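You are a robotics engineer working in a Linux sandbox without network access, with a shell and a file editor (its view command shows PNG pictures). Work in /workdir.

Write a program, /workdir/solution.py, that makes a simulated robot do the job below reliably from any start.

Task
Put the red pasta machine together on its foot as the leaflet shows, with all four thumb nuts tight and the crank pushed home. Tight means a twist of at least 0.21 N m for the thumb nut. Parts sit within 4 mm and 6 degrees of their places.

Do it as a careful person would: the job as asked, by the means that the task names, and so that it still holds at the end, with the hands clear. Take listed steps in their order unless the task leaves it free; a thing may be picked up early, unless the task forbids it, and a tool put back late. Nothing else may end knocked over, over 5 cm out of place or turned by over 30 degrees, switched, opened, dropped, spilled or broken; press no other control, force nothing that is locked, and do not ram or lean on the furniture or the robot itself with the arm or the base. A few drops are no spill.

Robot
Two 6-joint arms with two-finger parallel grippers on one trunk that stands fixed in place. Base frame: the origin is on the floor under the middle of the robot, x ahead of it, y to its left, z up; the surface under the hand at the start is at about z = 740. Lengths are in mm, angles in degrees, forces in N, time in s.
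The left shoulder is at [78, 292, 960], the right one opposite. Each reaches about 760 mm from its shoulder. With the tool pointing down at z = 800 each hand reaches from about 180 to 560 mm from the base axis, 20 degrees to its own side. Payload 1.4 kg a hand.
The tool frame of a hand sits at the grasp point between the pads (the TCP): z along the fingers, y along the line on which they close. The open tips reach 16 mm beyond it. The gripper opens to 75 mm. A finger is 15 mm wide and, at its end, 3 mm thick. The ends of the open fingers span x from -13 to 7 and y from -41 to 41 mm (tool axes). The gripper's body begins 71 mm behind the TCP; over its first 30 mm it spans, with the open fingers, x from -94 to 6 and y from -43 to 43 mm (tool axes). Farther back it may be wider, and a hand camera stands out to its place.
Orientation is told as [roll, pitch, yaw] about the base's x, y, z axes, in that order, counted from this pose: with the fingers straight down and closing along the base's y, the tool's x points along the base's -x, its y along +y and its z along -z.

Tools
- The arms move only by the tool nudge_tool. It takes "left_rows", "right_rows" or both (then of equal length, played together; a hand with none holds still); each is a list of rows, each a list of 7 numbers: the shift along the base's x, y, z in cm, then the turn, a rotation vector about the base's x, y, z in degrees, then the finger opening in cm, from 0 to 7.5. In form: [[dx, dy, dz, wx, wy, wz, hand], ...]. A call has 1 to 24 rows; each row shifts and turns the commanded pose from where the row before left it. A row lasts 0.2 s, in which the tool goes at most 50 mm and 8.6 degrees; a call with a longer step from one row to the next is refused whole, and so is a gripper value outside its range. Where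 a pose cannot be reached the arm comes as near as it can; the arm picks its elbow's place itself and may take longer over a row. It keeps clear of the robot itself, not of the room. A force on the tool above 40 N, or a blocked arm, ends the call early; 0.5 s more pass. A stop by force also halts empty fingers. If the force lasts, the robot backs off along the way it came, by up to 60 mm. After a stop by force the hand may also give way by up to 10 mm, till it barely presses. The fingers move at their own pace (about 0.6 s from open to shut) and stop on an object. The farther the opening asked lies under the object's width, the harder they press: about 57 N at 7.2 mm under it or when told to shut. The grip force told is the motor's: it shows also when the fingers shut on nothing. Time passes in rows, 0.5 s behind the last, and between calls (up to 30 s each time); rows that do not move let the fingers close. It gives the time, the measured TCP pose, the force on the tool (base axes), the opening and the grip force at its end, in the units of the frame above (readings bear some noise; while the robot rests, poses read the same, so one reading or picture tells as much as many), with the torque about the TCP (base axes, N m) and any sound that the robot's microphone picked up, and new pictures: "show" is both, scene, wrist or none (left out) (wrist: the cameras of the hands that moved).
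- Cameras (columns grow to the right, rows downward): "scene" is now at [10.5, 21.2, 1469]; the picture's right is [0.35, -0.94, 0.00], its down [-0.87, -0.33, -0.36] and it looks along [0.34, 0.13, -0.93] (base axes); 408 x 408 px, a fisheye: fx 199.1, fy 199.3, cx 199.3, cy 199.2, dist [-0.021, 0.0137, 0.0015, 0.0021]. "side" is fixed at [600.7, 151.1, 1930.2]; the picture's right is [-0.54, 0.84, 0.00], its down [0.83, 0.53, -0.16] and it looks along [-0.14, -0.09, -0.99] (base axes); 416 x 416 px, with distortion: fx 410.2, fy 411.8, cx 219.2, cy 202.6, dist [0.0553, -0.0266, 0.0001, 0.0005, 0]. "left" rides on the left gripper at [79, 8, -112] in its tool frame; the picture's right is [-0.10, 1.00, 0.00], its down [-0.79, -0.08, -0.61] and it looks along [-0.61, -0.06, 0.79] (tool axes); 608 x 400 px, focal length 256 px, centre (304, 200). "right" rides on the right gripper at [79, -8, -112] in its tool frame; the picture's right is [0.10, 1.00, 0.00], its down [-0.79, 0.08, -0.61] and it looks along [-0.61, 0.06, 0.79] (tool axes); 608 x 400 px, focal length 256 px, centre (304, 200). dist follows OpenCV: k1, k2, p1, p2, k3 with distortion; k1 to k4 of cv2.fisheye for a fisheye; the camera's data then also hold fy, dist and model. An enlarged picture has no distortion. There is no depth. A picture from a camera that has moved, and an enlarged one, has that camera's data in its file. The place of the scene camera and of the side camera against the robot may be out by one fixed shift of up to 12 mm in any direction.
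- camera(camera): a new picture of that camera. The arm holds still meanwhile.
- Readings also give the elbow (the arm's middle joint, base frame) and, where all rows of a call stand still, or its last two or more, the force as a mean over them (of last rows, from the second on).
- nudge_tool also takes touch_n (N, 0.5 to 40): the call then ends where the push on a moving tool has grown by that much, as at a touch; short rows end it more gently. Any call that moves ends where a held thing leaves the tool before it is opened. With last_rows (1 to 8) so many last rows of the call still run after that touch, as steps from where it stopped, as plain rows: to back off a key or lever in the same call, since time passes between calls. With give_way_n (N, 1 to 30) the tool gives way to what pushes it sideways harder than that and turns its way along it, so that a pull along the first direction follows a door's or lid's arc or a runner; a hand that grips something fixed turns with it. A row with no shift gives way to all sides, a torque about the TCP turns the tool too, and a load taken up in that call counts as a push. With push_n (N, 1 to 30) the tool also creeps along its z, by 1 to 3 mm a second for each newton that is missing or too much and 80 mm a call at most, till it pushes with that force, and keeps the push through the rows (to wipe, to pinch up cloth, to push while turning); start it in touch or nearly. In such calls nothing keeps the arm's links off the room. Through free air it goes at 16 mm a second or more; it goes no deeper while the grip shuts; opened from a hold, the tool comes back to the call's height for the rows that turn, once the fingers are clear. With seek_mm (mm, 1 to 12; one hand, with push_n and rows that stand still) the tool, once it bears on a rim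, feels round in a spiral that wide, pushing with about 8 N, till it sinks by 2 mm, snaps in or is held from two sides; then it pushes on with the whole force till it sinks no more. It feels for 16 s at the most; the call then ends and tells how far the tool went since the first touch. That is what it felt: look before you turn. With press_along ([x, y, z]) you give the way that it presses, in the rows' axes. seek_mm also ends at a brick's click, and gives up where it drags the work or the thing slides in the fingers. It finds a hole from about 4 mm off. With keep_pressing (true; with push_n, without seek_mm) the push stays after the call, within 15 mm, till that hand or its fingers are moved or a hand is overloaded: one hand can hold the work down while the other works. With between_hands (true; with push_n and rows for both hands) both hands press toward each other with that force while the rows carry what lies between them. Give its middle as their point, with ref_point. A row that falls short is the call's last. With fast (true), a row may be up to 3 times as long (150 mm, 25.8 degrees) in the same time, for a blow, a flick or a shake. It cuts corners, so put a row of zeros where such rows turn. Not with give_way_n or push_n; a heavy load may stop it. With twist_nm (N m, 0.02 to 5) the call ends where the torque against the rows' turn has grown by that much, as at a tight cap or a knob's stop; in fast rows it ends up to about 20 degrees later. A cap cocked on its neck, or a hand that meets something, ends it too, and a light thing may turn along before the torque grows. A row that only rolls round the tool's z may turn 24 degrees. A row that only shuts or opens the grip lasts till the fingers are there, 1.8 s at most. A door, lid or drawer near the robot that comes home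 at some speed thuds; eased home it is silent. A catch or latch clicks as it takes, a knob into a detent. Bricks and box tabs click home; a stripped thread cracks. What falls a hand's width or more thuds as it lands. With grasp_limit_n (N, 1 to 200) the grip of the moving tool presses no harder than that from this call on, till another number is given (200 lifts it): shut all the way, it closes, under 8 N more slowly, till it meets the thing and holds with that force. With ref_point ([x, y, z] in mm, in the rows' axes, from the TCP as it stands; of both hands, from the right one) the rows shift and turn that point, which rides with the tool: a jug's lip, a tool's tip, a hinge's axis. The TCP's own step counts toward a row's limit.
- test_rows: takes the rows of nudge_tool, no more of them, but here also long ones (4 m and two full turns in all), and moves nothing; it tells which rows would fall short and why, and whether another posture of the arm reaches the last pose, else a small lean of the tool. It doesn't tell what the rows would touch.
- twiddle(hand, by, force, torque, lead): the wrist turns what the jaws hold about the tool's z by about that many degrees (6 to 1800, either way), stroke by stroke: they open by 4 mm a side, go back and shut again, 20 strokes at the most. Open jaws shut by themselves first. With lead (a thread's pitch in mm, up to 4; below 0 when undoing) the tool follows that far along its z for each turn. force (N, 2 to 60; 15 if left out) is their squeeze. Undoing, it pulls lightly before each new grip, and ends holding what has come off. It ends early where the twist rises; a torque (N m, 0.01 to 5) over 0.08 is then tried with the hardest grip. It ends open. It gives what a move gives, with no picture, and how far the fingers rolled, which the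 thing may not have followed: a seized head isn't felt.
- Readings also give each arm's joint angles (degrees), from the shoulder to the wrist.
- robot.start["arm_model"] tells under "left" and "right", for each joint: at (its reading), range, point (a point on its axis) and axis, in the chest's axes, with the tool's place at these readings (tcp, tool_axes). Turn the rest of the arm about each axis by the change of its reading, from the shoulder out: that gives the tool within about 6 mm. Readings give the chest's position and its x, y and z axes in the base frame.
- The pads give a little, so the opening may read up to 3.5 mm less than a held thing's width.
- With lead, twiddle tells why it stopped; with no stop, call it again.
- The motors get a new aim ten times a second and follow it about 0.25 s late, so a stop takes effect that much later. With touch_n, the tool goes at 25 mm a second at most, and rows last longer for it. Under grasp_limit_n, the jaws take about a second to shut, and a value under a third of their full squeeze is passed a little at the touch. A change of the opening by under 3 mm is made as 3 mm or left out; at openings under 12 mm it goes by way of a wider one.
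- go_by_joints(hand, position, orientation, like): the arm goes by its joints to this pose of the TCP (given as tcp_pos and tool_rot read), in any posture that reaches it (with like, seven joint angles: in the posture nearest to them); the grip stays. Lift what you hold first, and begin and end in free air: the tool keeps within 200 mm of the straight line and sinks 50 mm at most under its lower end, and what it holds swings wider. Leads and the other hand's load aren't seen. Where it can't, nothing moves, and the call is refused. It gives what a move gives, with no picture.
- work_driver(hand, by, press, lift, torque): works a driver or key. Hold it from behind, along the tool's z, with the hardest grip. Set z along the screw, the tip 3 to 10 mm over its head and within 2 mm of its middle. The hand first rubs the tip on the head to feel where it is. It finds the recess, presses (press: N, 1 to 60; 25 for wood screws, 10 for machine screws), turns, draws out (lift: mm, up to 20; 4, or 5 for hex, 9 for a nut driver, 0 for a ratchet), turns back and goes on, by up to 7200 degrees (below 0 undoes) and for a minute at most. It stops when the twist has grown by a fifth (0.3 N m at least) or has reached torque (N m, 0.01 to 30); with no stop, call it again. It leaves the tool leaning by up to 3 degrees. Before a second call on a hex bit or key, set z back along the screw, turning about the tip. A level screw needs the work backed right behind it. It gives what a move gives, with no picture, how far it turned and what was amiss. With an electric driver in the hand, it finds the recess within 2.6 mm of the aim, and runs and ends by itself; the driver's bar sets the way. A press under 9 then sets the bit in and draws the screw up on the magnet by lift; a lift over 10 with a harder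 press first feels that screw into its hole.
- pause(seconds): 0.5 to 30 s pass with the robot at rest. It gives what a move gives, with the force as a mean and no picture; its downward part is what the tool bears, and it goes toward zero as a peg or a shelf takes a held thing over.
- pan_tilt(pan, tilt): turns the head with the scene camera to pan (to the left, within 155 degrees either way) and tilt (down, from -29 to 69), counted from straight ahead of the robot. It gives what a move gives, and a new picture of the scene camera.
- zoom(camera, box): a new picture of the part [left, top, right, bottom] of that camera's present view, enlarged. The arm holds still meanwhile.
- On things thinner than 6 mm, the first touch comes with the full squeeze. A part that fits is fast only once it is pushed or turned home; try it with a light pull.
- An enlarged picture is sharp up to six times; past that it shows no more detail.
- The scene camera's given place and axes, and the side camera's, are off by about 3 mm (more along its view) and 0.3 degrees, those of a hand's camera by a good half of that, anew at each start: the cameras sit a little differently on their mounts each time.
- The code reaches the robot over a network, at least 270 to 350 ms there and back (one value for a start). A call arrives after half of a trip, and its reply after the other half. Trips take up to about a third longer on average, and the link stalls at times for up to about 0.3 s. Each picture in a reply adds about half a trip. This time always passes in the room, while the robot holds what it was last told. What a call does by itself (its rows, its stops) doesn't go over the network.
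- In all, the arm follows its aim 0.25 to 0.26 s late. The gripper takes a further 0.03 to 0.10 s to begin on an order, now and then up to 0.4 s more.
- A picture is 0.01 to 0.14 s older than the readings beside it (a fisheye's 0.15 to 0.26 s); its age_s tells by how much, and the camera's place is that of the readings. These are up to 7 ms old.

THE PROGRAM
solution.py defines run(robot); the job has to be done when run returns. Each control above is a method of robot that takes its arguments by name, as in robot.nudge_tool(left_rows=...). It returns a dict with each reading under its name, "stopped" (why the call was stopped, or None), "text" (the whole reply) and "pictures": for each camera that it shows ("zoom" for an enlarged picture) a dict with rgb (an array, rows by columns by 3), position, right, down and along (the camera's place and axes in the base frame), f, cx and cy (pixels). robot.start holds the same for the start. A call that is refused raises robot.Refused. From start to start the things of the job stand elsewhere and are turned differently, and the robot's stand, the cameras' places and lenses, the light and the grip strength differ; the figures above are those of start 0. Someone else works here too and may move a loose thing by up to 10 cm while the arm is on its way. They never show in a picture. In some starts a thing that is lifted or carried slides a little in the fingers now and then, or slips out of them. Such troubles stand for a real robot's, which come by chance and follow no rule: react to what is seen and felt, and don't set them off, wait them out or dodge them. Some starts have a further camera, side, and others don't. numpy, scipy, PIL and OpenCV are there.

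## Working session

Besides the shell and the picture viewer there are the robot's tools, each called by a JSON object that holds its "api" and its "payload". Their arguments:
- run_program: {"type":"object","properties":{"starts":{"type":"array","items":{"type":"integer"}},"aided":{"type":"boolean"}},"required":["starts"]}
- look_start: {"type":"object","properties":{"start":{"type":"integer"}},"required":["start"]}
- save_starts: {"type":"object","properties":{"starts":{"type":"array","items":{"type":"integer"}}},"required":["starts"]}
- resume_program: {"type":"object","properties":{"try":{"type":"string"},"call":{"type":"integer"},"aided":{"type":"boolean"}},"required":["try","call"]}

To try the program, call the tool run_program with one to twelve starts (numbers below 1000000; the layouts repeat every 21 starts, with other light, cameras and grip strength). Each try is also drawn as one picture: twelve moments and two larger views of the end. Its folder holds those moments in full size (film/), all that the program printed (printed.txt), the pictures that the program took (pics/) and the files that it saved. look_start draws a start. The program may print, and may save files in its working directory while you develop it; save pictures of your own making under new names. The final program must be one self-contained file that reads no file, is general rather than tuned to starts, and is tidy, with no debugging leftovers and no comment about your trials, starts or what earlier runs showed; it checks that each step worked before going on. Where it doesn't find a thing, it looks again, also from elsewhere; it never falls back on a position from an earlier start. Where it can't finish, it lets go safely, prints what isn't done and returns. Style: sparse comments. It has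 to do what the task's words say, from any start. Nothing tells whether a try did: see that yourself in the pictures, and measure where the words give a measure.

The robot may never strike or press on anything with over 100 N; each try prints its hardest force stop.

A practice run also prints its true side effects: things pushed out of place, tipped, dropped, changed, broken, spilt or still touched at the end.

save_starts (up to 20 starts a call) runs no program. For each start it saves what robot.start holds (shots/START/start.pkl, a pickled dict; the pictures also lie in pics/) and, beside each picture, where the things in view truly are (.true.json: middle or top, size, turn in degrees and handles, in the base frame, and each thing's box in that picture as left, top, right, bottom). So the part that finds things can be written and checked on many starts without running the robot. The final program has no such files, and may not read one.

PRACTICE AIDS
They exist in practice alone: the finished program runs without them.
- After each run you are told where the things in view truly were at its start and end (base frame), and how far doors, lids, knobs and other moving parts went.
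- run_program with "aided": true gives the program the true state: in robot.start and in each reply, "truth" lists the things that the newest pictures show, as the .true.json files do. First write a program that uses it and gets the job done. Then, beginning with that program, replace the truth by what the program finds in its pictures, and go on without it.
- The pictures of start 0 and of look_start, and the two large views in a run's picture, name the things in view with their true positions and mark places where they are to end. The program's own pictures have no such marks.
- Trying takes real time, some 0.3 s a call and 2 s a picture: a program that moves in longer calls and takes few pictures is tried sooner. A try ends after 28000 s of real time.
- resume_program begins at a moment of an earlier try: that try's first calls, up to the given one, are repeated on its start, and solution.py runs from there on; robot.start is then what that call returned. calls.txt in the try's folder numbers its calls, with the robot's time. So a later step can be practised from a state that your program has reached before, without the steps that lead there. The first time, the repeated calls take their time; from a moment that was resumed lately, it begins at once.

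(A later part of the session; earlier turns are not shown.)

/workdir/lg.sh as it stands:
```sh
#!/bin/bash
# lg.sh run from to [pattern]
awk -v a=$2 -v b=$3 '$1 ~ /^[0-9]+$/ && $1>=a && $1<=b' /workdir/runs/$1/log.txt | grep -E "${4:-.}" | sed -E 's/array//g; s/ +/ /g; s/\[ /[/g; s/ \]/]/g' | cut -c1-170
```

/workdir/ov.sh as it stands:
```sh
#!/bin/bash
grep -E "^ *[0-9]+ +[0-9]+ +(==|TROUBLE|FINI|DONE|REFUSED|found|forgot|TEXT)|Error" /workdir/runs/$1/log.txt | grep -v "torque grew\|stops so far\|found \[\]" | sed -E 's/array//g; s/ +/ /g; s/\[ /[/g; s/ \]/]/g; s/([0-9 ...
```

{"api": "run_program", "payload": {"starts": [39,26,24,37,38,29,30,32,36,28,40,41], "aided": true}}

```text
start 39: the program ran to its end; ended at 405 s after 181 calls; force stops 0; side effects: pm scraper1 is still touched; picture: runs/026_start39/film.png
truly, at the start (base frame, mm): dial side frame middle [568.0, 171.0, 771.0], turned -166.0 degrees; crank side frame middle [737.0, -163.0, 771.0], turned 92.0 degrees; dough chute middle [371.0, 50.0, 758.0], turned -107.0 degrees; scraper middle [736.0, 0.0, 747.0], turned -76.0 degrees; steel roller middle [341.0, -262.0, 760.0], turned -87.0 degrees; yoke middle [505.0, 164.0, 760.0], turned -8.0 degrees; scraper middle [513.0, -274.0, 754.0], turned -165.0 degrees; steel roller middle [394.0, -259.0, 760.0], turned -87.0 degrees; yoke middle [410.0, 447.0, 760.0], turned 157.0 degrees; brass bearing middle [489.0, 348.0, 755.0], turned -64.0 degrees; brass bearing middle [555.0, 494.0, 755.0], turned -111.0 degrees; brass bearing middle [318.0, 179.0, 755.0], turned 79.0 degrees; brass bearing middle [525.0, 262.0, 755.0], turned -148.0 degrees; hopper middle [411.0, 252.0, 758.0], turned -79.0 degrees; crank middle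 [438.0, -442.0, 750.0], turned -60.0 degrees; thumb nut middle [631.0, -152.0, 748.0], turned 24.0 degrees
truly, at the end (base frame, mm): dial side frame middle [514.0, 93.0, 819.0], turned -90.0 degrees; crank side frame middle [514.0, -94.0, 819.0], turned -90.0 degrees; dough chute middle [514.0, -1.0, 806.0], turned -90.0 degrees; scraper middle [744.0, 2.0, 742.0], turned -76.0 degrees; steel roller middle [341.0, -262.0, 760.0], turned -87.0 degrees; yoke middle [505.0, 164.0, 760.0], turned -8.0 degrees; scraper middle [528.0, -1.0, 835.0], turned -90.0 degrees; steel roller middle [394.0, -259.0, 760.0], turned -87.0 degrees; yoke middle [410.0, 447.0, 760.0], turned 157.0 degrees; brass bearing middle [489.0, 348.0, 755.0], turned -64.0 degrees; brass bearing middle [555.0, 494.0, 755.0], turned -111.0 degrees; brass bearing middle [318.0, 179.0, 755.0], turned 79.0 degrees; brass bearing middle [525.0, 262.0, 755.0], turned -148.0 degrees; hopper middle [411.0, 252.0, 758.0], turned -79.0 degrees; crank middle [438.0, -442.0, 750.0], turned -60.0 degrees; thumb nut middle [631.0, -152.0, 748.0], turned 24.0 degrees
left 16 calls 180 sim 402 real 1114 cpu 331

start 26: the program ran to its end; ended at 401 s after 163 calls; force stops 0; side effects: none; picture: runs/026_start26/film.png
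truly, at the start (base frame, mm): dial side frame middle [720.0, -44.0, 771.0], turned -121.0 degrees; crank side frame middle [542.0, -498.0, 771.0], turned 4.0 degrees; dough chute middle [350.0, -2.0, 758.0], turned 14.0 degrees; scraper middle [746.0, -166.0, 747.0], turned -48.0 degrees; steel roller middle [305.0, -204.0, 752.0], turned -94.0 degrees; yoke middle [520.0, 216.0, 760.0], turned -25.0 degrees; scraper middle [537.0, -195.0, 754.0], turned 159.0 degrees; steel roller middle [411.0, -232.0, 760.0], turned -96.0 degrees; yoke middle [337.0, 187.0, 760.0], turned 173.0 degrees; brass bearing middle [503.0, 500.0, 755.0], turned 14.0 degrees; brass bearing middle [585.0, 117.0, 755.0], turned -174.0 degrees; brass bearing middle [578.0, 321.0, 755.0], turned 129.0 degrees; brass bearing middle [431.0, 326.0, 755.0], turned -100.0 degrees; hopper middle [417.0, 199.0, 758.0], turned 79.0 degrees; crank middle [452.0, -425.0, 750.0], turned -103.0 degrees; thumb nut middle [695.0, -318.0, 748.0], turned -46.0 degrees
truly, at the end (base frame, mm): dial side frame middle [515.0, 94.0, 819.0], turned -90.0 degrees; crank side frame middle [516.0, -93.0, 819.0], turned -90.0 degrees; dough chute middle [514.0, 1.0, 806.0], turned -90.0 degrees; scraper middle [755.0, -158.0, 742.0], turned -48.0 degrees; steel roller middle [305.0, -204.0, 752.0], turned -94.0 degrees; yoke middle [520.0, 216.0, 760.0], turned -25.0 degrees; scraper middle [537.0, -195.0, 754.0], turned 159.0 degrees; steel roller middle [411.0, -232.0, 760.0], turned -96.0 degrees; yoke middle [337.0, 187.0, 760.0], turned 173.0 degrees; brass bearing middle [503.0, 500.0, 755.0], turned 14.0 degrees; brass bearing middle [585.0, 117.0, 755.0], turned -174.0 degrees; brass bearing middle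 [578.0, 321.0, 755.0], turned 129.0 degrees; brass bearing middle [431.0, 326.0, 755.0], turned -100.0 degrees; hopper middle [417.0, 199.0, 758.0], turned 79.0 degrees; crank middle [452.0, -425.0, 750.0], turned -103.0 degrees; thumb nut middle [695.0, -318.0, 748.0], turned -46.0 degrees
left 16 calls 162 sim 400 real 1189 cpu 472

start 24: the program ran to its end; ended at 146 s after 66 calls; force stops 0; side effects: none; picture: runs/026_start24/film.png
truly, at the start (base frame, mm): dial side frame middle [543.0, 158.0, 771.0], turned 131.0 degrees; crank side frame middle [755.0, -211.0, 771.0], turned 85.0 degrees; dough chute middle [344.0, 31.0, 758.0], turned -124.0 degrees; scraper middle [349.0, -119.0, 747.0], turned 16.0 degrees; steel roller middle [331.0, -258.0, 760.0], turned -90.0 degrees; yoke middle [343.0, 313.0, 760.0], turned 5.0 degrees; scraper middle [488.0, -494.0, 747.0], turned 9.0 degrees; steel roller middle [384.0, -257.0, 760.0], turned -90.0 degrees; yoke middle [511.0, 283.0, 760.0], turned 158.0 degrees; brass bearing middle [311.0, 432.0, 755.0], turned -37.0 degrees; brass bearing middle [716.0, 472.0, 755.0], turned -127.0 degrees; brass bearing middle [498.0, 527.0, 755.0], turned -49.0 degrees; brass bearing middle [534.0, 458.0, 755.0], turned -87.0 degrees; hopper middle [425.0, 281.0, 758.0], turned -90.0 degrees; crank middle [435.0, -418.0, 750.0], turned -86.0 degrees; thumb nut middle [647.0, -50.0, 748.0], turned 56.0 degrees
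truly, at the end (base frame, mm): dial side frame middle [543.0, 158.0, 771.0], turned 131.0 degrees; crank side frame middle [755.0, -211.0, 771.0], turned 85.0 degrees; dough chute middle [344.0, 31.0, 758.0], turned -124.0 degrees; scraper middle [349.0, -119.0, 747.0], turned 16.0 degrees; steel roller middle [331.0, -258.0, 760.0], turned -90.0 degrees; yoke middle [343.0, 313.0, 760.0], turned 5.0 degrees; scraper middle [488.0, -494.0, 747.0], turned 9.0 degrees; steel roller middle [384.0, -257.0, 760.0], turned -90.0 degrees; yoke middle [511.0, 283.0, 760.0], turned 158.0 degrees; brass bearing middle [311.0, 432.0, 755.0], turned -37.0 degrees; brass bearing middle [329.0, 179.0, 755.0], turned 120.0 degrees; brass bearing middle [498.0, 527.0, 755.0], turned -49.0 degrees; brass bearing middle [534.0, 458.0, 755.0], turned -87.0 degrees; hopper middle [425.0, 281.0, 758.0], turned -90.0 degrees; crank middle [435.0, -418.0, 750.0], turned -86.0 degrees; thumb nut middle [350.0, -496.0, 748.0], turned -16.0 degrees
left 19 calls 66 sim 145 real 312 cpu 23

start 37: the program ran to its end; ended at 168 s after 73 calls; force stops 0; side effects: none; picture: runs/026_start37/film.png
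truly, at the start (base frame, mm): dial side frame middle [661.0, 52.0, 771.0], turned -58.0 degrees; crank side frame middle [750.0, -93.0, 771.0], turned 47.0 degrees; dough chute middle [396.0, 105.0, 758.0], turned -87.0 degrees; scraper middle [326.0, 113.0, 747.0], turned -75.0 degrees; steel roller middle [354.0, -170.0, 760.0], turned -87.0 degrees; yoke middle [568.0, 262.0, 760.0], turned -3.0 degrees; scraper middle [560.0, -378.0, 747.0], turned 40.0 degrees; steel roller middle [407.0, -168.0, 760.0], turned -87.0 degrees; yoke middle [532.0, 566.0, 760.0], turned -110.0 degrees; brass bearing middle [554.0, 374.0, 755.0], turned -82.0 degrees; brass bearing middle [534.0, 425.0, 755.0], turned 178.0 degrees; brass bearing middle [469.0, 445.0, 755.0], turned -164.0 degrees; brass bearing middle [430.0, 530.0, 755.0], turned 94.0 degrees; hopper middle [421.0, 285.0, 758.0], turned -17.0 degrees; crank middle [410.0, -392.0, 750.0], turned -79.0 degrees; thumb nut middle [616.0, -33.0, 748.0], turned 50.0 degrees
truly, at the end (base frame, mm): dial side frame middle [661.0, 52.0, 771.0], turned -58.0 degrees; crank side frame middle [341.0, -448.0, 771.0], turned -120.0 degrees; dough chute middle [396.0, 105.0, 758.0], turned -87.0 degrees; scraper middle [326.0, 113.0, 747.0], turned -75.0 degrees; steel roller middle [354.0, -170.0, 760.0], turned -87.0 degrees; yoke middle [568.0, 262.0, 760.0], turned -3.0 degrees; scraper middle [560.0, -378.0, 747.0], turned 40.0 degrees; steel roller middle [407.0, -168.0, 760.0], turned -87.0 degrees; yoke middle [303.0, 10.0, 760.0], turned 180.0 degrees; brass bearing middle [554.0, 374.0, 755.0], turned -82.0 degrees; brass bearing middle [534.0, 425.0, 755.0], turned 178.0 degrees; brass bearing middle [469.0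, 445.0, 755.0], turned -164.0 degrees; brass bearing middle [430.0, 530.0, 755.0], turned 94.0 degrees; hopper middle [421.0, 285.0, 758.0], turned -17.0 degrees; crank middle [410.0, -392.0, 750.0], turned -79.0 degrees; thumb nut middle [614.0, -93.0, 748.0], turned 50.0 degrees
left 19 calls 73 sim 168 real 352 cpu 27

start 38: the program ran to its end; ended at 74 s after 36 calls; force stops 0; side effects: none; picture: runs/026_start38/film.png
truly, at the start (base frame, mm): dial side frame middle [716.0, 2.0, 771.0], turned -72.0 degrees; crank side frame middle [703.0, -228.0, 771.0], turned -92.0 degrees; dough chute middle [353.0, 110.0, 758.0], turned -77.0 degrees; scraper middle [370.0, -262.0, 755.0], turned 90.0 degrees; steel roller middle [293.0, -140.0, 752.0], turned -91.0 degrees; yoke middle [511.0, 217.0, 760.0], turned 112.0 degrees; scraper middle [688.0, -73.0, 747.0], turned 170.0 degrees; steel roller middle [403.0, -213.0, 760.0], turned -89.0 degrees; yoke middle [509.0, 337.0, 760.0], turned -4.0 degrees; brass bearing middle [435.0, 121.0, 755.0], turned -36.0 degrees; brass bearing middle [562.0, 143.0, 755.0], turned 81.0 degrees; brass bearing middle [461.0, 464.0, 755.0], turned 175.0 degrees; brass bearing middle [305.0, 245.0, 755.0], turned 115.0 degrees; hopper middle [394.0, 378.0, 758.0], turned 89.0 degrees; crank middle [369.0, -438.0, 750.0], turned -84.0 degrees; thumb nut middle [562.0, -401.0, 748.0], turned 145.0 degrees
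truly, at the end (base frame, mm): dial side frame middle [716.0, 2.0, 771.0], turned -72.0 degrees; crank side frame middle [703.0, -228.0, 771.0], turned -92.0 degrees; dough chute middle [353.0, 110.0, 758.0], turned -77.0 degrees; scraper middle [370.0, -262.0, 755.0], turned 90.0 degrees; steel roller middle [293.0, -140.0, 752.0], turned -91.0 degrees; yoke middle [511.0, 217.0, 760.0], turned 112.0 degrees; scraper middle [363.0, -500.0, 747.0], turned 151.0 degrees; steel roller middle [403.0, -213.0, 760.0], turned -89.0 degrees; yoke middle [509.0, 337.0, 760.0], turned -4.0 degrees; brass bearing middle [435.0, 121.0, 755.0], turned -36.0 degrees; brass bearing middle [562.0, 143.0, 755.0], turned 81.0 degrees; brass bearing middle [461.0, 464.0, 755.0], turned 175.0 degrees; brass bearing middle [305.0, 245.0, 755.0], turned 115.0 degrees; hopper middle [394.0, 378.0, 758.0], turned 89.0 degrees; crank middle [369.0, -438.0, 750.0], turned -84.0 degrees; thumb nut middle [562.0, -401.0, 748.0], turned 145.0 degrees
left 19 calls 36 sim 74 real 174 cpu 11

start 29: the program ran to its end; ended at 228 s after 79 calls; force stops 0; side effects: none; picture: runs/026_start29/film.png
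truly, at the start (base frame, mm): dial side frame middle [474.0, 198.0, 771.0], turned -116.0 degrees; crank side frame middle [716.0, -306.0, 771.0], turned 63.0 degrees; dough chute middle [402.0, 18.0, 758.0], turned 89.0 degrees; scraper middle [425.0, -270.0, 755.0], turned -89.0 degrees; steel roller middle [325.0, -271.0, 760.0], turned -89.0 degrees; yoke middle [359.0, 397.0, 760.0], turned -179.0 degrees; scraper middle [462.0, -269.0, 755.0], turned -89.0 degrees; steel roller middle [699.0, -153.0, 752.0], turned -6.0 degrees; yoke middle [538.0, 327.0, 760.0], turned 82.0 degrees; brass bearing middle [560.0, 123.0, 755.0], turned 21.0 degrees; brass bearing middle [529.0, 415.0, 755.0], turned -151.0 degrees; brass bearing middle [530.0, 473.0, 755.0], turned 144.0 degrees; brass bearing middle [591.0, 475.0, 755.0], turned 123.0 degrees; hopper middle [347.0, 209.0, 758.0], turned -79.0 degrees; crank middle [510.0, -441.0, 750.0], turned -98.0 degrees; thumb nut middle [622.0, 6.0, 748.0], turned 29.0 degrees
truly, at the end (base frame, mm): dial side frame middle [474.0, 198.0, 771.0], turned -116.0 degrees; crank side frame middle [716.0, -306.0, 771.0], turned 63.0 degrees; dough chute middle [365.0, 18.0, 758.0], turned 101.0 degrees; scraper middle [425.0, -270.0, 755.0], turned -89.0 degrees; steel roller middle [325.0, -271.0, 760.0], turned -89.0 degrees; yoke middle [359.0, 397.0, 760.0], turned -179.0 degrees; scraper middle [462.0, -269.0, 755.0], turned -89.0 degrees; steel roller middle [400.0, -481.0, 753.0], turned -29.0 degrees; yoke middle [538.0, 327.0, 760.0], turned 82.0 degrees; brass bearing middle [312.0, 22.0, 755.0], turned 29.0 degrees; brass bearing middle [529.0, 415.0, 755.0], turned -151.0 degrees; brass bearing middle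 [530.0, 473.0, 755.0], turned 144.0 degrees; brass bearing middle [591.0, 475.0, 755.0], turned 123.0 degrees; hopper middle [347.0, 209.0, 758.0], turned -79.0 degrees; crank middle [510.0, -441.0, 750.0], turned -98.0 degrees; thumb nut middle [622.0, 6.0, 748.0], turned 29.0 degrees
left 19 calls 79 sim 227 real 477 cpu 82

start 30: the program ran to its end; ended at 210 s after 111 calls; force stops 0; side effects: none; picture: runs/026_start30/film.png
truly, at the start (base frame, mm): dial side frame middle [530.0, 46.0, 771.0], turned 104.0 degrees; crank side frame middle [546.0, -459.0, 771.0], turned -177.0 degrees; dough chute middle [353.0, -87.0, 758.0], turned 1.0 degrees; scraper middle [642.0, -153.0, 747.0], turned -74.0 degrees; steel roller middle [330.0, -455.0, 757.0], turned 82.0 degrees; yoke middle [549.0, 147.0, 760.0], turned -96.0 degrees; scraper middle [470.0, -311.0, 755.0], turned -91.0 degrees; steel roller middle [386.0, -309.0, 760.0], turned -91.0 degrees; yoke middle [317.0, 104.0, 760.0], turned -30.0 degrees; brass bearing middle [547.0, 267.0, 755.0], turned -93.0 degrees; brass bearing middle [524.0, 233.0, 755.0], turned -177.0 degrees; brass bearing middle [317.0, 11.0, 755.0], turned -55.0 degrees; brass bearing middle [577.0, 366.0, 755.0], turned 141.0 degrees; hopper middle [447.0, 217.0, 758.0], turned -91.0 degrees; crank middle [462.0, -508.0, 750.0], turned -79.0 degrees; thumb nut middle [538.0, -254.0, 748.0], turned -47.0 degrees
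truly, at the end (base frame, mm): dial side frame middle [530.0, 46.0, 771.0], turned 104.0 degrees; crank side frame middle [546.0, -459.0, 771.0], turned -177.0 degrees; dough chute middle [353.0, -87.0, 758.0], turned 1.0 degrees; scraper middle [434.0, 70.0, 747.0], turned -150.0 degrees; steel roller middle [330.0, -455.0, 757.0], turned 82.0 degrees; yoke middle [549.0, 147.0, 760.0], turned -96.0 degrees; scraper middle [470.0, -311.0, 755.0], turned -91.0 degrees; steel roller middle [386.0, -309.0, 760.0], turned -91.0 degrees; yoke middle [317.0, 104.0, 760.0], turned -30.0 degrees; brass bearing middle [547.0, 267.0, 755.0], turned -93.0 degrees; brass bearing middle [524.0, 233.0, 755.0], turned -177.0 degrees; brass bearing middle [317.0, 11.0, 755.0], turned -55.0 degrees; brass bearing middle [577.0, 366.0, 755.0], turned 141.0 degrees; hopper middle [447.0, 217.0, 758.0], turned -91.0 degrees; crank middle [462.0, -508.0, 750.0], turned -79.0 degrees; thumb nut middle [538.0, -254.0, 748.0], turned -47.0 degrees
left 19 calls 111 sim 209 real 395 cpu 33

start 32: the program ran to its end; ended at 79 s after 35 calls; force stops 0; side effects: none; picture: runs/026_start32/film.png
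truly, at the start (base frame, mm): dial side frame middle [546.0, 189.0, 771.0], turned -80.0 degrees; crank side frame middle [597.0, -157.0, 771.0], turned 97.0 degrees; dough chute middle [359.0, 28.0, 758.0], turned -114.0 degrees; scraper middle [426.0, -259.0, 755.0], turned -87.0 degrees; steel roller middle [327.0, -265.0, 760.0], turned -87.0 degrees; yoke middle [315.0, 280.0, 760.0], turned -11.0 degrees; scraper middle [602.0, -358.0, 747.0], turned -56.0 degrees; steel roller middle [380.0, -262.0, 760.0], turned -87.0 degrees; yoke middle [594.0, 527.0, 760.0], turned 77.0 degrees; brass bearing middle [507.0, 241.0, 755.0], turned -76.0 degrees; brass bearing middle [575.0, 299.0, 755.0], turned 25.0 degrees; brass bearing middle [416.0, 490.0, 755.0], turned -2.0 degrees; brass bearing middle [411.0, 201.0, 755.0], turned -86.0 degrees; hopper middle [433.0, 362.0, 758.0], turned -88.0 degrees; crank middle [476.0, -460.0, 750.0], turned -112.0 degrees; thumb nut middle [393.0, -98.0, 748.0], turned -11.0 degrees
truly, at the end (base frame, mm): dial side frame middle [546.0, 189.0, 771.0], turned -80.0 degrees; crank side frame middle [597.0, -157.0, 771.0], turned 97.0 degrees; dough chute middle [359.0, 28.0, 758.0], turned -114.0 degrees; scraper middle [426.0, -259.0, 755.0], turned -87.0 degrees; steel roller middle [327.0, -265.0, 760.0], turned -87.0 degrees; yoke middle [315.0, 280.0, 760.0], turned -11.0 degrees; scraper middle [602.0, -358.0, 747.0], turned -56.0 degrees; steel roller middle [380.0, -262.0, 760.0], turned -87.0 degrees; yoke middle [328.0, 151.0, 760.0], turned -30.0 degrees; brass bearing middle [507.0, 241.0, 755.0], turned -76.0 degrees; brass bearing middle [575.0, 299.0, 755.0], turned 25.0 degrees; brass bearing middle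 [416.0, 490.0, 755.0], turned -2.0 degrees; brass bearing middle [411.0, 201.0, 755.0], turned -86.0 degrees; hopper middle [433.0, 362.0, 758.0], turned -88.0 degrees; crank middle [476.0, -460.0, 750.0], turned -112.0 degrees; thumb nut middle [393.0, -98.0, 748.0], turned -11.0 degrees
left 19 calls 35 sim 78 real 188 cpu 17

start 36: the program ran to its end; ended at 142 s after 63 calls; force stops 0; side effects: none; picture: runs/026_start36/film.png
truly, at the start (base frame, mm): dial side frame middle [349.0, 215.0, 771.0], turned 14.0 degrees; crank side frame middle [734.0, -20.0, 771.0], turned -60.0 degrees; dough chute middle [342.0, 26.0, 758.0], turned 118.0 degrees; scraper middle [674.0, -247.0, 747.0], turned 171.0 degrees; steel roller middle [322.0, -257.0, 760.0], turned -94.0 degrees; yoke middle [535.0, 357.0, 760.0], turned 26.0 degrees; scraper middle [536.0, -297.0, 752.0], turned 5.0 degrees; steel roller middle [375.0, -261.0, 760.0], turned -94.0 degrees; yoke middle [455.0, 512.0, 760.0], turned -85.0 degrees; brass bearing middle [460.0, 413.0, 755.0], turned 102.0 degrees; brass bearing middle [510.0, 451.0, 755.0], turned -131.0 degrees; brass bearing middle [369.0, 343.0, 755.0], turned -33.0 degrees; brass bearing middle [382.0, 385.0, 755.0], turned 120.0 degrees; hopper middle [499.0, 217.0, 758.0], turned -160.0 degrees; crank middle [371.0, -438.0, 750.0], turned -82.0 degrees; thumb nut middle [660.0, -105.0, 748.0], turned -152.0 degrees
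truly, at the end (base frame, mm): dial side frame middle [349.0, 215.0, 771.0], turned 14.0 degrees; crank side frame middle [492.0, -471.0, 771.0], turned -150.0 degrees; dough chute middle [342.0, 26.0, 758.0], turned 118.0 degrees; scraper middle [674.0, -247.0, 747.0], turned 171.0 degrees; steel roller middle [322.0, -257.0, 760.0], turned -94.0 degrees; yoke middle [535.0, 357.0, 760.0], turned 26.0 degrees; scraper middle [536.0, -297.0, 752.0], turned 5.0 degrees; steel roller middle [375.0, -261.0, 760.0], turned -94.0 degrees; yoke middle [337.0, -96.0, 760.0], turned -120.0 degrees; brass bearing middle [460.0, 413.0, 755.0], turned 102.0 degrees; brass bearing middle [510.0, 451.0, 755.0], turned -131.0 degrees; brass bearing middle [369.0, 343.0, 755.0], turned -33.0 degrees; brass bearing middle [382.0, 385.0, 755.0], turned 120.0 degrees; hopper middle [499.0, 217.0, 758.0], turned -160.0 degrees; crank middle [371.0, -438.0, 750.0], turned -82.0 degrees; thumb nut middle [660.0, -105.0, 748.0], turned -152.0 degrees
left 19 calls 63 sim 141 real 291 cpu 24

start 28: the program ran to its end; ended at 171 s after 76 calls; force stops 0; side effects: none; picture: runs/026_start28/film.png
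truly, at the start (base frame, mm): dial side frame middle [407.0, 163.0, 771.0], turned -104.0 degrees; crank side frame middle [683.0, -232.0, 771.0], turned 70.0 degrees; dough chute middle [352.0, -56.0, 758.0], turned -8.0 degrees; scraper middle [644.0, -127.0, 747.0], turned 178.0 degrees; steel roller middle [319.0, -261.0, 760.0], turned -91.0 degrees; yoke middle [495.0, 499.0, 760.0], turned -47.0 degrees; scraper middle [643.0, -389.0, 747.0], turned -90.0 degrees; steel roller middle [468.0, -277.0, 760.0], turned -16.0 degrees; yoke middle [538.0, 168.0, 760.0], turned 62.0 degrees; brass bearing middle [513.0, 267.0, 755.0], turned -53.0 degrees; brass bearing middle [568.0, 414.0, 755.0], turned 145.0 degrees; brass bearing middle [472.0, 286.0, 755.0], turned 0.0 degrees; brass bearing middle [560.0, 355.0, 755.0], turned -134.0 degrees; hopper middle [376.0, 323.0, 758.0], turned -88.0 degrees; crank middle [407.0, -445.0, 750.0], turned -88.0 degrees; thumb nut middle [743.0, -43.0, 748.0], turned 61.0 degrees
truly, at the end (base frame, mm): dial side frame middle [407.0, 163.0, 771.0], turned -104.0 degrees; crank side frame middle [683.0, -232.0, 771.0], turned 70.0 degrees; dough chute middle [352.0, -56.0, 758.0], turned -8.0 degrees; scraper middle [319.0, 183.0, 747.0], turned -90.0 degrees; steel roller middle [319.0, -261.0, 760.0], turned -91.0 degrees; yoke middle [495.0, 499.0, 760.0], turned -47.0 degrees; scraper middle [370.0, -495.0, 747.0], turned 150.0 degrees; steel roller middle [468.0, -277.0, 760.0], turned -16.0 degrees; yoke middle [538.0, 168.0, 760.0], turned 62.0 degrees; brass bearing middle [513.0, 267.0, 755.0], turned -53.0 degrees; brass bearing middle [568.0, 414.0, 755.0], turned 145.0 degrees; brass bearing middle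 [472.0, 286.0, 755.0], turned 0.0 degrees; brass bearing middle [560.0, 355.0, 755.0], turned -134.0 degrees; hopper middle [376.0, 323.0, 758.0], turned -88.0 degrees; crank middle [407.0, -445.0, 750.0], turned -88.0 degrees; thumb nut middle [698.0, -90.0, 748.0], turned 64.0 degrees
left 19 calls 76 sim 170 real 346 cpu 23

start 40: the program ran to its end; ended at 81 s after 36 calls; force stops 0; side effects: none; picture: runs/026_start40/film.png
truly, at the start (base frame, mm): dial side frame middle [373.0, 163.0, 771.0], turned 99.0 degrees; crank side frame middle [577.0, -412.0, 771.0], turned 161.0 degrees; dough chute middle [356.0, 46.0, 758.0], turned -178.0 degrees; scraper middle [675.0, -238.0, 747.0], turned 24.0 degrees; steel roller middle [321.0, -322.0, 760.0], turned -88.0 degrees; yoke middle [544.0, 190.0, 760.0], turned -102.0 degrees; scraper middle [457.0, -318.0, 755.0], turned -88.0 degrees; steel roller middle [373.0, -320.0, 760.0], turned -88.0 degrees; yoke middle [513.0, 318.0, 760.0], turned -101.0 degrees; brass bearing middle [474.0, 92.0, 755.0], turned 86.0 degrees; brass bearing middle [563.0, 432.0, 755.0], turned -150.0 degrees; brass bearing middle [481.0, 256.0, 755.0], turned -137.0 degrees; brass bearing middle [463.0, 365.0, 755.0], turned 77.0 degrees; hopper middle [343.0, 305.0, 758.0], turned 85.0 degrees; crank middle [421.0, -533.0, 750.0], turned -86.0 degrees; thumb nut middle [342.0, -460.0, 748.0], turned -96.0 degrees
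truly, at the end (base frame, mm): dial side frame middle [373.0, 163.0, 771.0], turned 99.0 degrees; crank side frame middle [577.0, -412.0, 771.0], turned 161.0 degrees; dough chute middle [356.0, 46.0, 758.0], turned -178.0 degrees; scraper middle [675.0, -238.0, 747.0], turned 24.0 degrees; steel roller middle [321.0, -322.0, 760.0], turned -88.0 degrees; yoke middle [544.0, 190.0, 760.0], turned -102.0 degrees; scraper middle [457.0, -318.0, 755.0], turned -88.0 degrees; steel roller middle [373.0, -320.0, 760.0], turned -88.0 degrees; yoke middle [513.0, 318.0, 760.0], turned -101.0 degrees; brass bearing middle [474.0, 92.0, 755.0], turned 86.0 degrees; brass bearing middle [304.0, -48.0, 755.0], turned 179.0 degrees; brass bearing middle [481.0, 256.0, 755.0], turned -137.0 degrees; brass bearing middle [463.0, 365.0, 755.0], turned 77.0 degrees; hopper middle [343.0, 305.0, 758.0], turned 85.0 degrees; crank middle [421.0, -533.0, 750.0], turned -86.0 degrees; thumb nut middle [342.0, -460.0, 748.0], turned -96.0 degrees
left 19 calls 36 sim 80 real 184 cpu 17

start 41: the program ran to its end; ended at 15 s after 11 calls; force stops 0; side effects: none; picture: runs/026_start41/film.png
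truly, at the start (base frame, mm): dial side frame middle [562.0, 214.0, 771.0], turned -82.0 degrees; crank side frame middle [625.0, 14.0, 771.0], turned 7.0 degrees; dough chute middle [363.0, 23.0, 758.0], turned -101.0 degrees; scraper middle [435.0, -200.0, 755.0], turned -90.0 degrees; steel roller middle [335.0, -200.0, 760.0], turned -90.0 degrees; yoke middle [511.0, 520.0, 760.0], turned -19.0 degrees; scraper middle [645.0, -82.0, 747.0], turned -168.0 degrees; steel roller middle [388.0, -200.0, 760.0], turned -90.0 degrees; yoke middle [323.0, 241.0, 760.0], turned -171.0 degrees; brass bearing middle [476.0, 401.0, 755.0], turned -71.0 degrees; brass bearing middle [602.0, 370.0, 755.0], turned 43.0 degrees; brass bearing middle [585.0, 442.0, 755.0], turned 105.0 degrees; brass bearing middle [350.0, 371.0, 755.0], turned -89.0 degrees; hopper middle [520.0, 308.0, 758.0], turned -178.0 degrees; crank middle [440.0, -401.0, 750.0], turned -91.0 degrees; thumb nut middle [531.0, -439.0, 748.0], turned -143.0 degrees
truly, at the end (base frame, mm): dial side frame middle [562.0, 214.0, 771.0], turned -82.0 degrees; crank side frame middle [625.0, 14.0, 771.0], turned 7.0 degrees; dough chute middle [363.0, 23.0, 758.0], turned -101.0 degrees; scraper middle [435.0, -200.0, 755.0], turned -90.0 degrees; steel roller middle [335.0, -200.0, 760.0], turned -90.0 degrees; yoke middle [511.0, 520.0, 760.0], turned -19.0 degrees; scraper middle [645.0, -82.0, 747.0], turned -168.0 degrees; steel roller middle [388.0, -200.0, 760.0], turned -90.0 degrees; yoke middle [323.0, 241.0, 760.0], turned -171.0 degrees; brass bearing middle [476.0, 401.0, 755.0], turned -71.0 degrees; brass bearing middle [602.0, 370.0, 755.0], turned 43.0 degrees; brass bearing middle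 [585.0, 442.0, 755.0], turned 105.0 degrees; brass bearing middle [350.0, 371.0, 755.0], turned -89.0 degrees; hopper middle [520.0, 308.0, 758.0], turned -178.0 degrees; crank middle [440.0, -401.0, 750.0], turned -91.0 degrees; thumb nut middle [531.0, -439.0, 748.0], turned -143.0 degrees
left 19 calls 11 sim 11 real 51 cpu 0
```

```bash
cd /workdir; for s in 39 26 30; do echo "-- $s"; ./ov.sh 026_start$s | sed -E 's/ to \[.*cost/ cost/' | head -22; done; ./lg.sh 026_start39 35 50 | grep -v "frames\|CHECK\|cpu" | cut -c1-150 | head -24
```

```text
-- 39
 11 10 == crank frame right from [741 -161 770] cost 15 final 0 lean 45 45
 37 83 == scraper right from [741 1 747] cost 38 final 0 rough 1 gap 3 lean 63 27 slant [53 0 -27]
 51 114 TROUBLE missed the scraper
 51 114 == scraper right from [740 8 747] cost 40 final 0 rough 1 gap 3 lean 53 9 slant [-53 -6 5]
 54 126 TROUBLE the scraper is not as it seemed
 64 133 forgot crank frame [331 -502 772] 0 0
 64 133 found [('crank frame', ([340, -498, 770]), ([-0, 0, 1]))] missing []
 64 133 == dial frame left from [573 172 770] cost 4 final 1 lean 18 18
 100 241 == crank frame right from [340 -498 770] cost 3 final 1 lean 18 18
 130 306 == chute right from [376 51 757] cost 8 final 1 lean 27 27
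 157 359 == scraper right from [517 -272 753] cost 5 final 1 lean 31 36
 180 402 DONE
-- 26
 11 11 == scraper right from [741 -161 747] cost 25 final 0 rough 1 gap 3 lean 51 27 slant [-40 -0 20]
 31 64 TROUBLE missed the scraper
 31 64 == scraper right from [743 -164 748] cost 24 final 0 rough 1 gap 3 lean 43 27 slant [-29 0 20]
 34 69 TROUBLE the scraper is not as it seemed
 34 69 == dial frame left from [715 -39 770] cost 21 final 0 rough 1 lean 54 54 slant [-0 -0 40]
 63 166 == dial frame left from [408 457 771] cost 4 final 1 lean 18 18
 89 242 == crank frame right from [535 -492 770] cost 6 final 0 lean 9 9
 107 281 == crank frame right from [303 -475 771] cost 3 final 1 lean 19 18
 133 332 == chute left from [345 2 757] cost 8 final 1 lean 27 27
 159 389 == scraper right from [532 -190 753] cost 5 final 1 lean 32 36
 162 400 DONE
-- 30
 11 10 == scraper right from [642 -150 747] cost 20 final 0 rough 1 lean 19 9 slant [-15 -0 20]
 31 64 TROUBLE missed the scraper
 31 64 == scraper right from [645 -152 748] cost 19 final 0 rough 1 lean 35 27 slant [29 0 20]
 45 95 TROUBLE missed the scraper
 45 95 == scraper right from [642 -143 748] cost 20 final 0 rough 1 lean 34 27 slant [29 0 20]
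 57 118 TROUBLE missed the scraper
 68 125 == scraper right from [642 -144 747] cost 21 final 0 rough 1 lean 33 18 slant [29 -0 0]
 82 159 TROUBLE the scraper is gone
 93 167 found [('scraper', ([642, -150, 747]), ([-0, -0, 1]))] missing []
 93 167 == scraper right from [642 -150 747] cost 21 final 0 rough 1 lean 41 36 slant [29 0 20]
 111 209 DONE
 37 83 spot [(([-0.29, 0.02, 4.78, -0.8 , 1.35, 0.07]), 'agree 0.91 q 0.87 shown 0.79')]
 37 83 == scraper right from [741.39 1.48 747.48] to [480. -500. 740.] cost 38.3 final 0 rough 1 gap 3 lean 63 27 slant [53. 0. -27.] pinch [0. -67.36
 38 86 reset moved [-0.05 -0.01 0.03 -0.1 0.01 -0.06]
 40 97 travel right 42 rows; miss [0.14 0.3 -0.79 0.03 -0.06 0.05] [1.99 2.49 2.12] bias [-0.03 -0.17 -0.13 0.01 -0.11 -0.04]
 41 97 spot [(([0.5 , 3.5 , -0.28, -0.04, -0.58, -0.5]), 'agree 0.95 q 0.88 shown 0.98')]
 43 100 spot [(([-1.94, 3.18, -0.06, -0.3 , 0.48, 0.09]), 'agree 0.93 q 0.88 shown 0.96')]
 44 102 pulse [0.39 0. 0. -0.33 0. 0.33] got [0.38 0.02 -0.11 -0.02 -0.06 0.37]
 44 102 at 14 miss in tool [0.25 0.76 0.51 0.49 -0.61 0.03]
 46 106 pulse [0. 0. 0. 1.51 -0.17 0.] got [-0.01 -0.03 0.02 0.05 -0.03 0.03]
 47 107 pulse [0. 0. 0. 1.49 -0.18 0.] got [-0. -0.08 0.09 0.06 -0. -0.01]
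 47 107 at 0 miss in tool [0.42 -6.31 -0.2 1.02 -0.05 -0.52]
 48 109 dipped from 5.532208612065347 to [3.34 0.33 4.98 0.32 -1.18 0.04]
 49 111 dipped from 5.117970630967989 to [3.79 0.06 4.97 0.31 -1.27 0.01]
 49 111 width 17.8 of 4.0
```

```bash
cd /workdir; ./lg.sh 026_start26 19 32 | grep -v "frames\|CHECK\|cpu" | cut -c1-150 | head -20; ls runs/026_start39/n runs/026_start26/n | grep spot.jpg | head -30 | tr '\n' ' '
```

```text
 19 42 anchor [-0.56 1.38 2.94 -0.21 0.75 -0.25] q 0.75 n 2236
 20 47 travel right 16 rows; miss [-0.09 -0.04 -0.32 -0.8 0.07 -0.13] [4.14 -0.89 4.98] bias [0.03 -0.18 -0.08 0.04 0.17 -0.12]
 21 47 spot [(([1.74, -3.67, -0.99, 1. , -1.18, 0.02]), 'agree 0.98 q 0.89 shown 0.67')]
 23 50 spot [(([0.43, 1.1 , 0.77, -0.55, 0.28, -0.1]), 'agree 0.97 q 0.82 shown 0.92')]
 24 52 pulse [0. 0. 0. -1.08 -0.77 0.] got [-0.01 0.05 -0.08 -0.49 -0.5 0.03]
 25 54 pulse [0. 0. 0. -0.56 -0.29 0.] got [-0.01 -0.01 0.05 -0.83 -0.07 -0.01]
 25 54 at 14 miss in tool [-1.24 0.19 0.88 -1.39 0.22 0.27]
 27 58 pulse [0. 0. 0. 0.61 0. 0.] got [-0.03 -0. -0.01 0.01 -0.04 0.03]
 28 59 pulse [0. 0. 0. 0.63 0. 0.] got [-0.01 -0.06 0.1 0.01 0.02 -0.]
 28 59 at 0 miss in tool [-0.94 2.14 0.88 -0.4 -0.16 0.05]
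 29 60 width 0.0 of 4.0
 31 64 TROUBLE missed the scraper
 31 64 == scraper right from [743.54 -164.38 748.57] to [330. -475. 740.] cost 24.2 final 0 rough 1 gap 3 lean 43 27 slant [-29. 0. 20.] pinch [0. 21.
 32 67 reset moved [-0. -0.03 0.08 0.01 0.02 0.]
0021_spot.jpg 0023_spot.jpg 0034_spot.jpg 0046_spot.jpg 0048_spot.jpg 0063_spot.jpg 0066_spot.jpg 0068_spot.jpg 0093_spot.jpg 0095_spot.jpg 0107_spot.jpg 0110_spot.jpg 0112_spot.jpg 0137_spot.jpg 0139_spot.jpg 0021_spot.jpg 0023_spot.jpg 0037_spot.jpg 0041_spot.jpg 0043_spot.jpg 0054_spot.jpg 0074_spot.jpg 0076_spot.jpg 0104_spot.jpg 0106_spot.jpg 0133_spot.jpg 0135_spot.jpg 0161_spot.jpg 0163_spot.jpg 
```

```bash
cd /workdir && ls && wc -l src/*.py && ls runs | tail -30
```

```text
b1.py
base0.py
base1.py
bundle.py
dev.py
dev0.py
e.py
e1.py
e2.py
e3.py
e4.py
e7.py
e9.py
ed.py
err.pkl
err1.py
err2.py
err3.py
err3f.py
err4.py
fit0.py
fit1.py
fit2.py
fit3.py
fit4.py
fm.py
footfit.pkl
footfit2.pkl
fr1.py
fr2.py
fr3.py
full.sh
g1.py
g2.py
kin.py
kin0.py
lg.sh
lib.py
mk.sh
models0.py
mont.py
o1.txt
o2.txt
ov.sh
pics
runs
s1.txt
s2.txt
setup.json
shots
solution.py
src
src_014
src_015
src_017
src_018
src_019
src_020
src_021
src_022
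src_023
src_024
src_025
src_old
src_topdrag
st.py
start0
sv
t.py
t_ab.py
t_anchor.py
t_back.py
t_behind.py
t_bias.py
t_body.py
t_cal.py
t_dirs.py
t_drag.py
t_far.py
t_fetch.py
t_first.py
t_fr.py
t_l10.py
t_load.py
t_low.py
t_map.py
t_mock.py
t_mv.py
t_peck.py
t_plan.py
t_reach.py
t_slide.py
t_spot.py
t_survey.py
t_time.py
t_top.py
t_tr.py
t_unp.py
t_x.py
t_yoke.py
truth.py
v
x1.py
x2.py
   102 src/a_math.py
    92 src/b_shapes.py
   120 src/c_parts.py
   345 src/d_arm.py
   239 src/e_view.py
   261 src/f_bench.py
   600 src/g_plan.py
   289 src/h_eyes.py
   474 src/i_hands.py
   192 src/j_job.py
  2714 total
021_start37
021_start41
022_start43
022_start44
022_start49
022_start54
023_start46
023_start52
023_start64
023_start70
024_start22
024_start23
024_start27
024_start33
025_start26
025_start31
025_start39
025_start42
026_start24
026_start26
026_start28
026_start29
026_start30
026_start32
026_start36
026_start37
026_start38
026_start39
026_start40
026_start41
```

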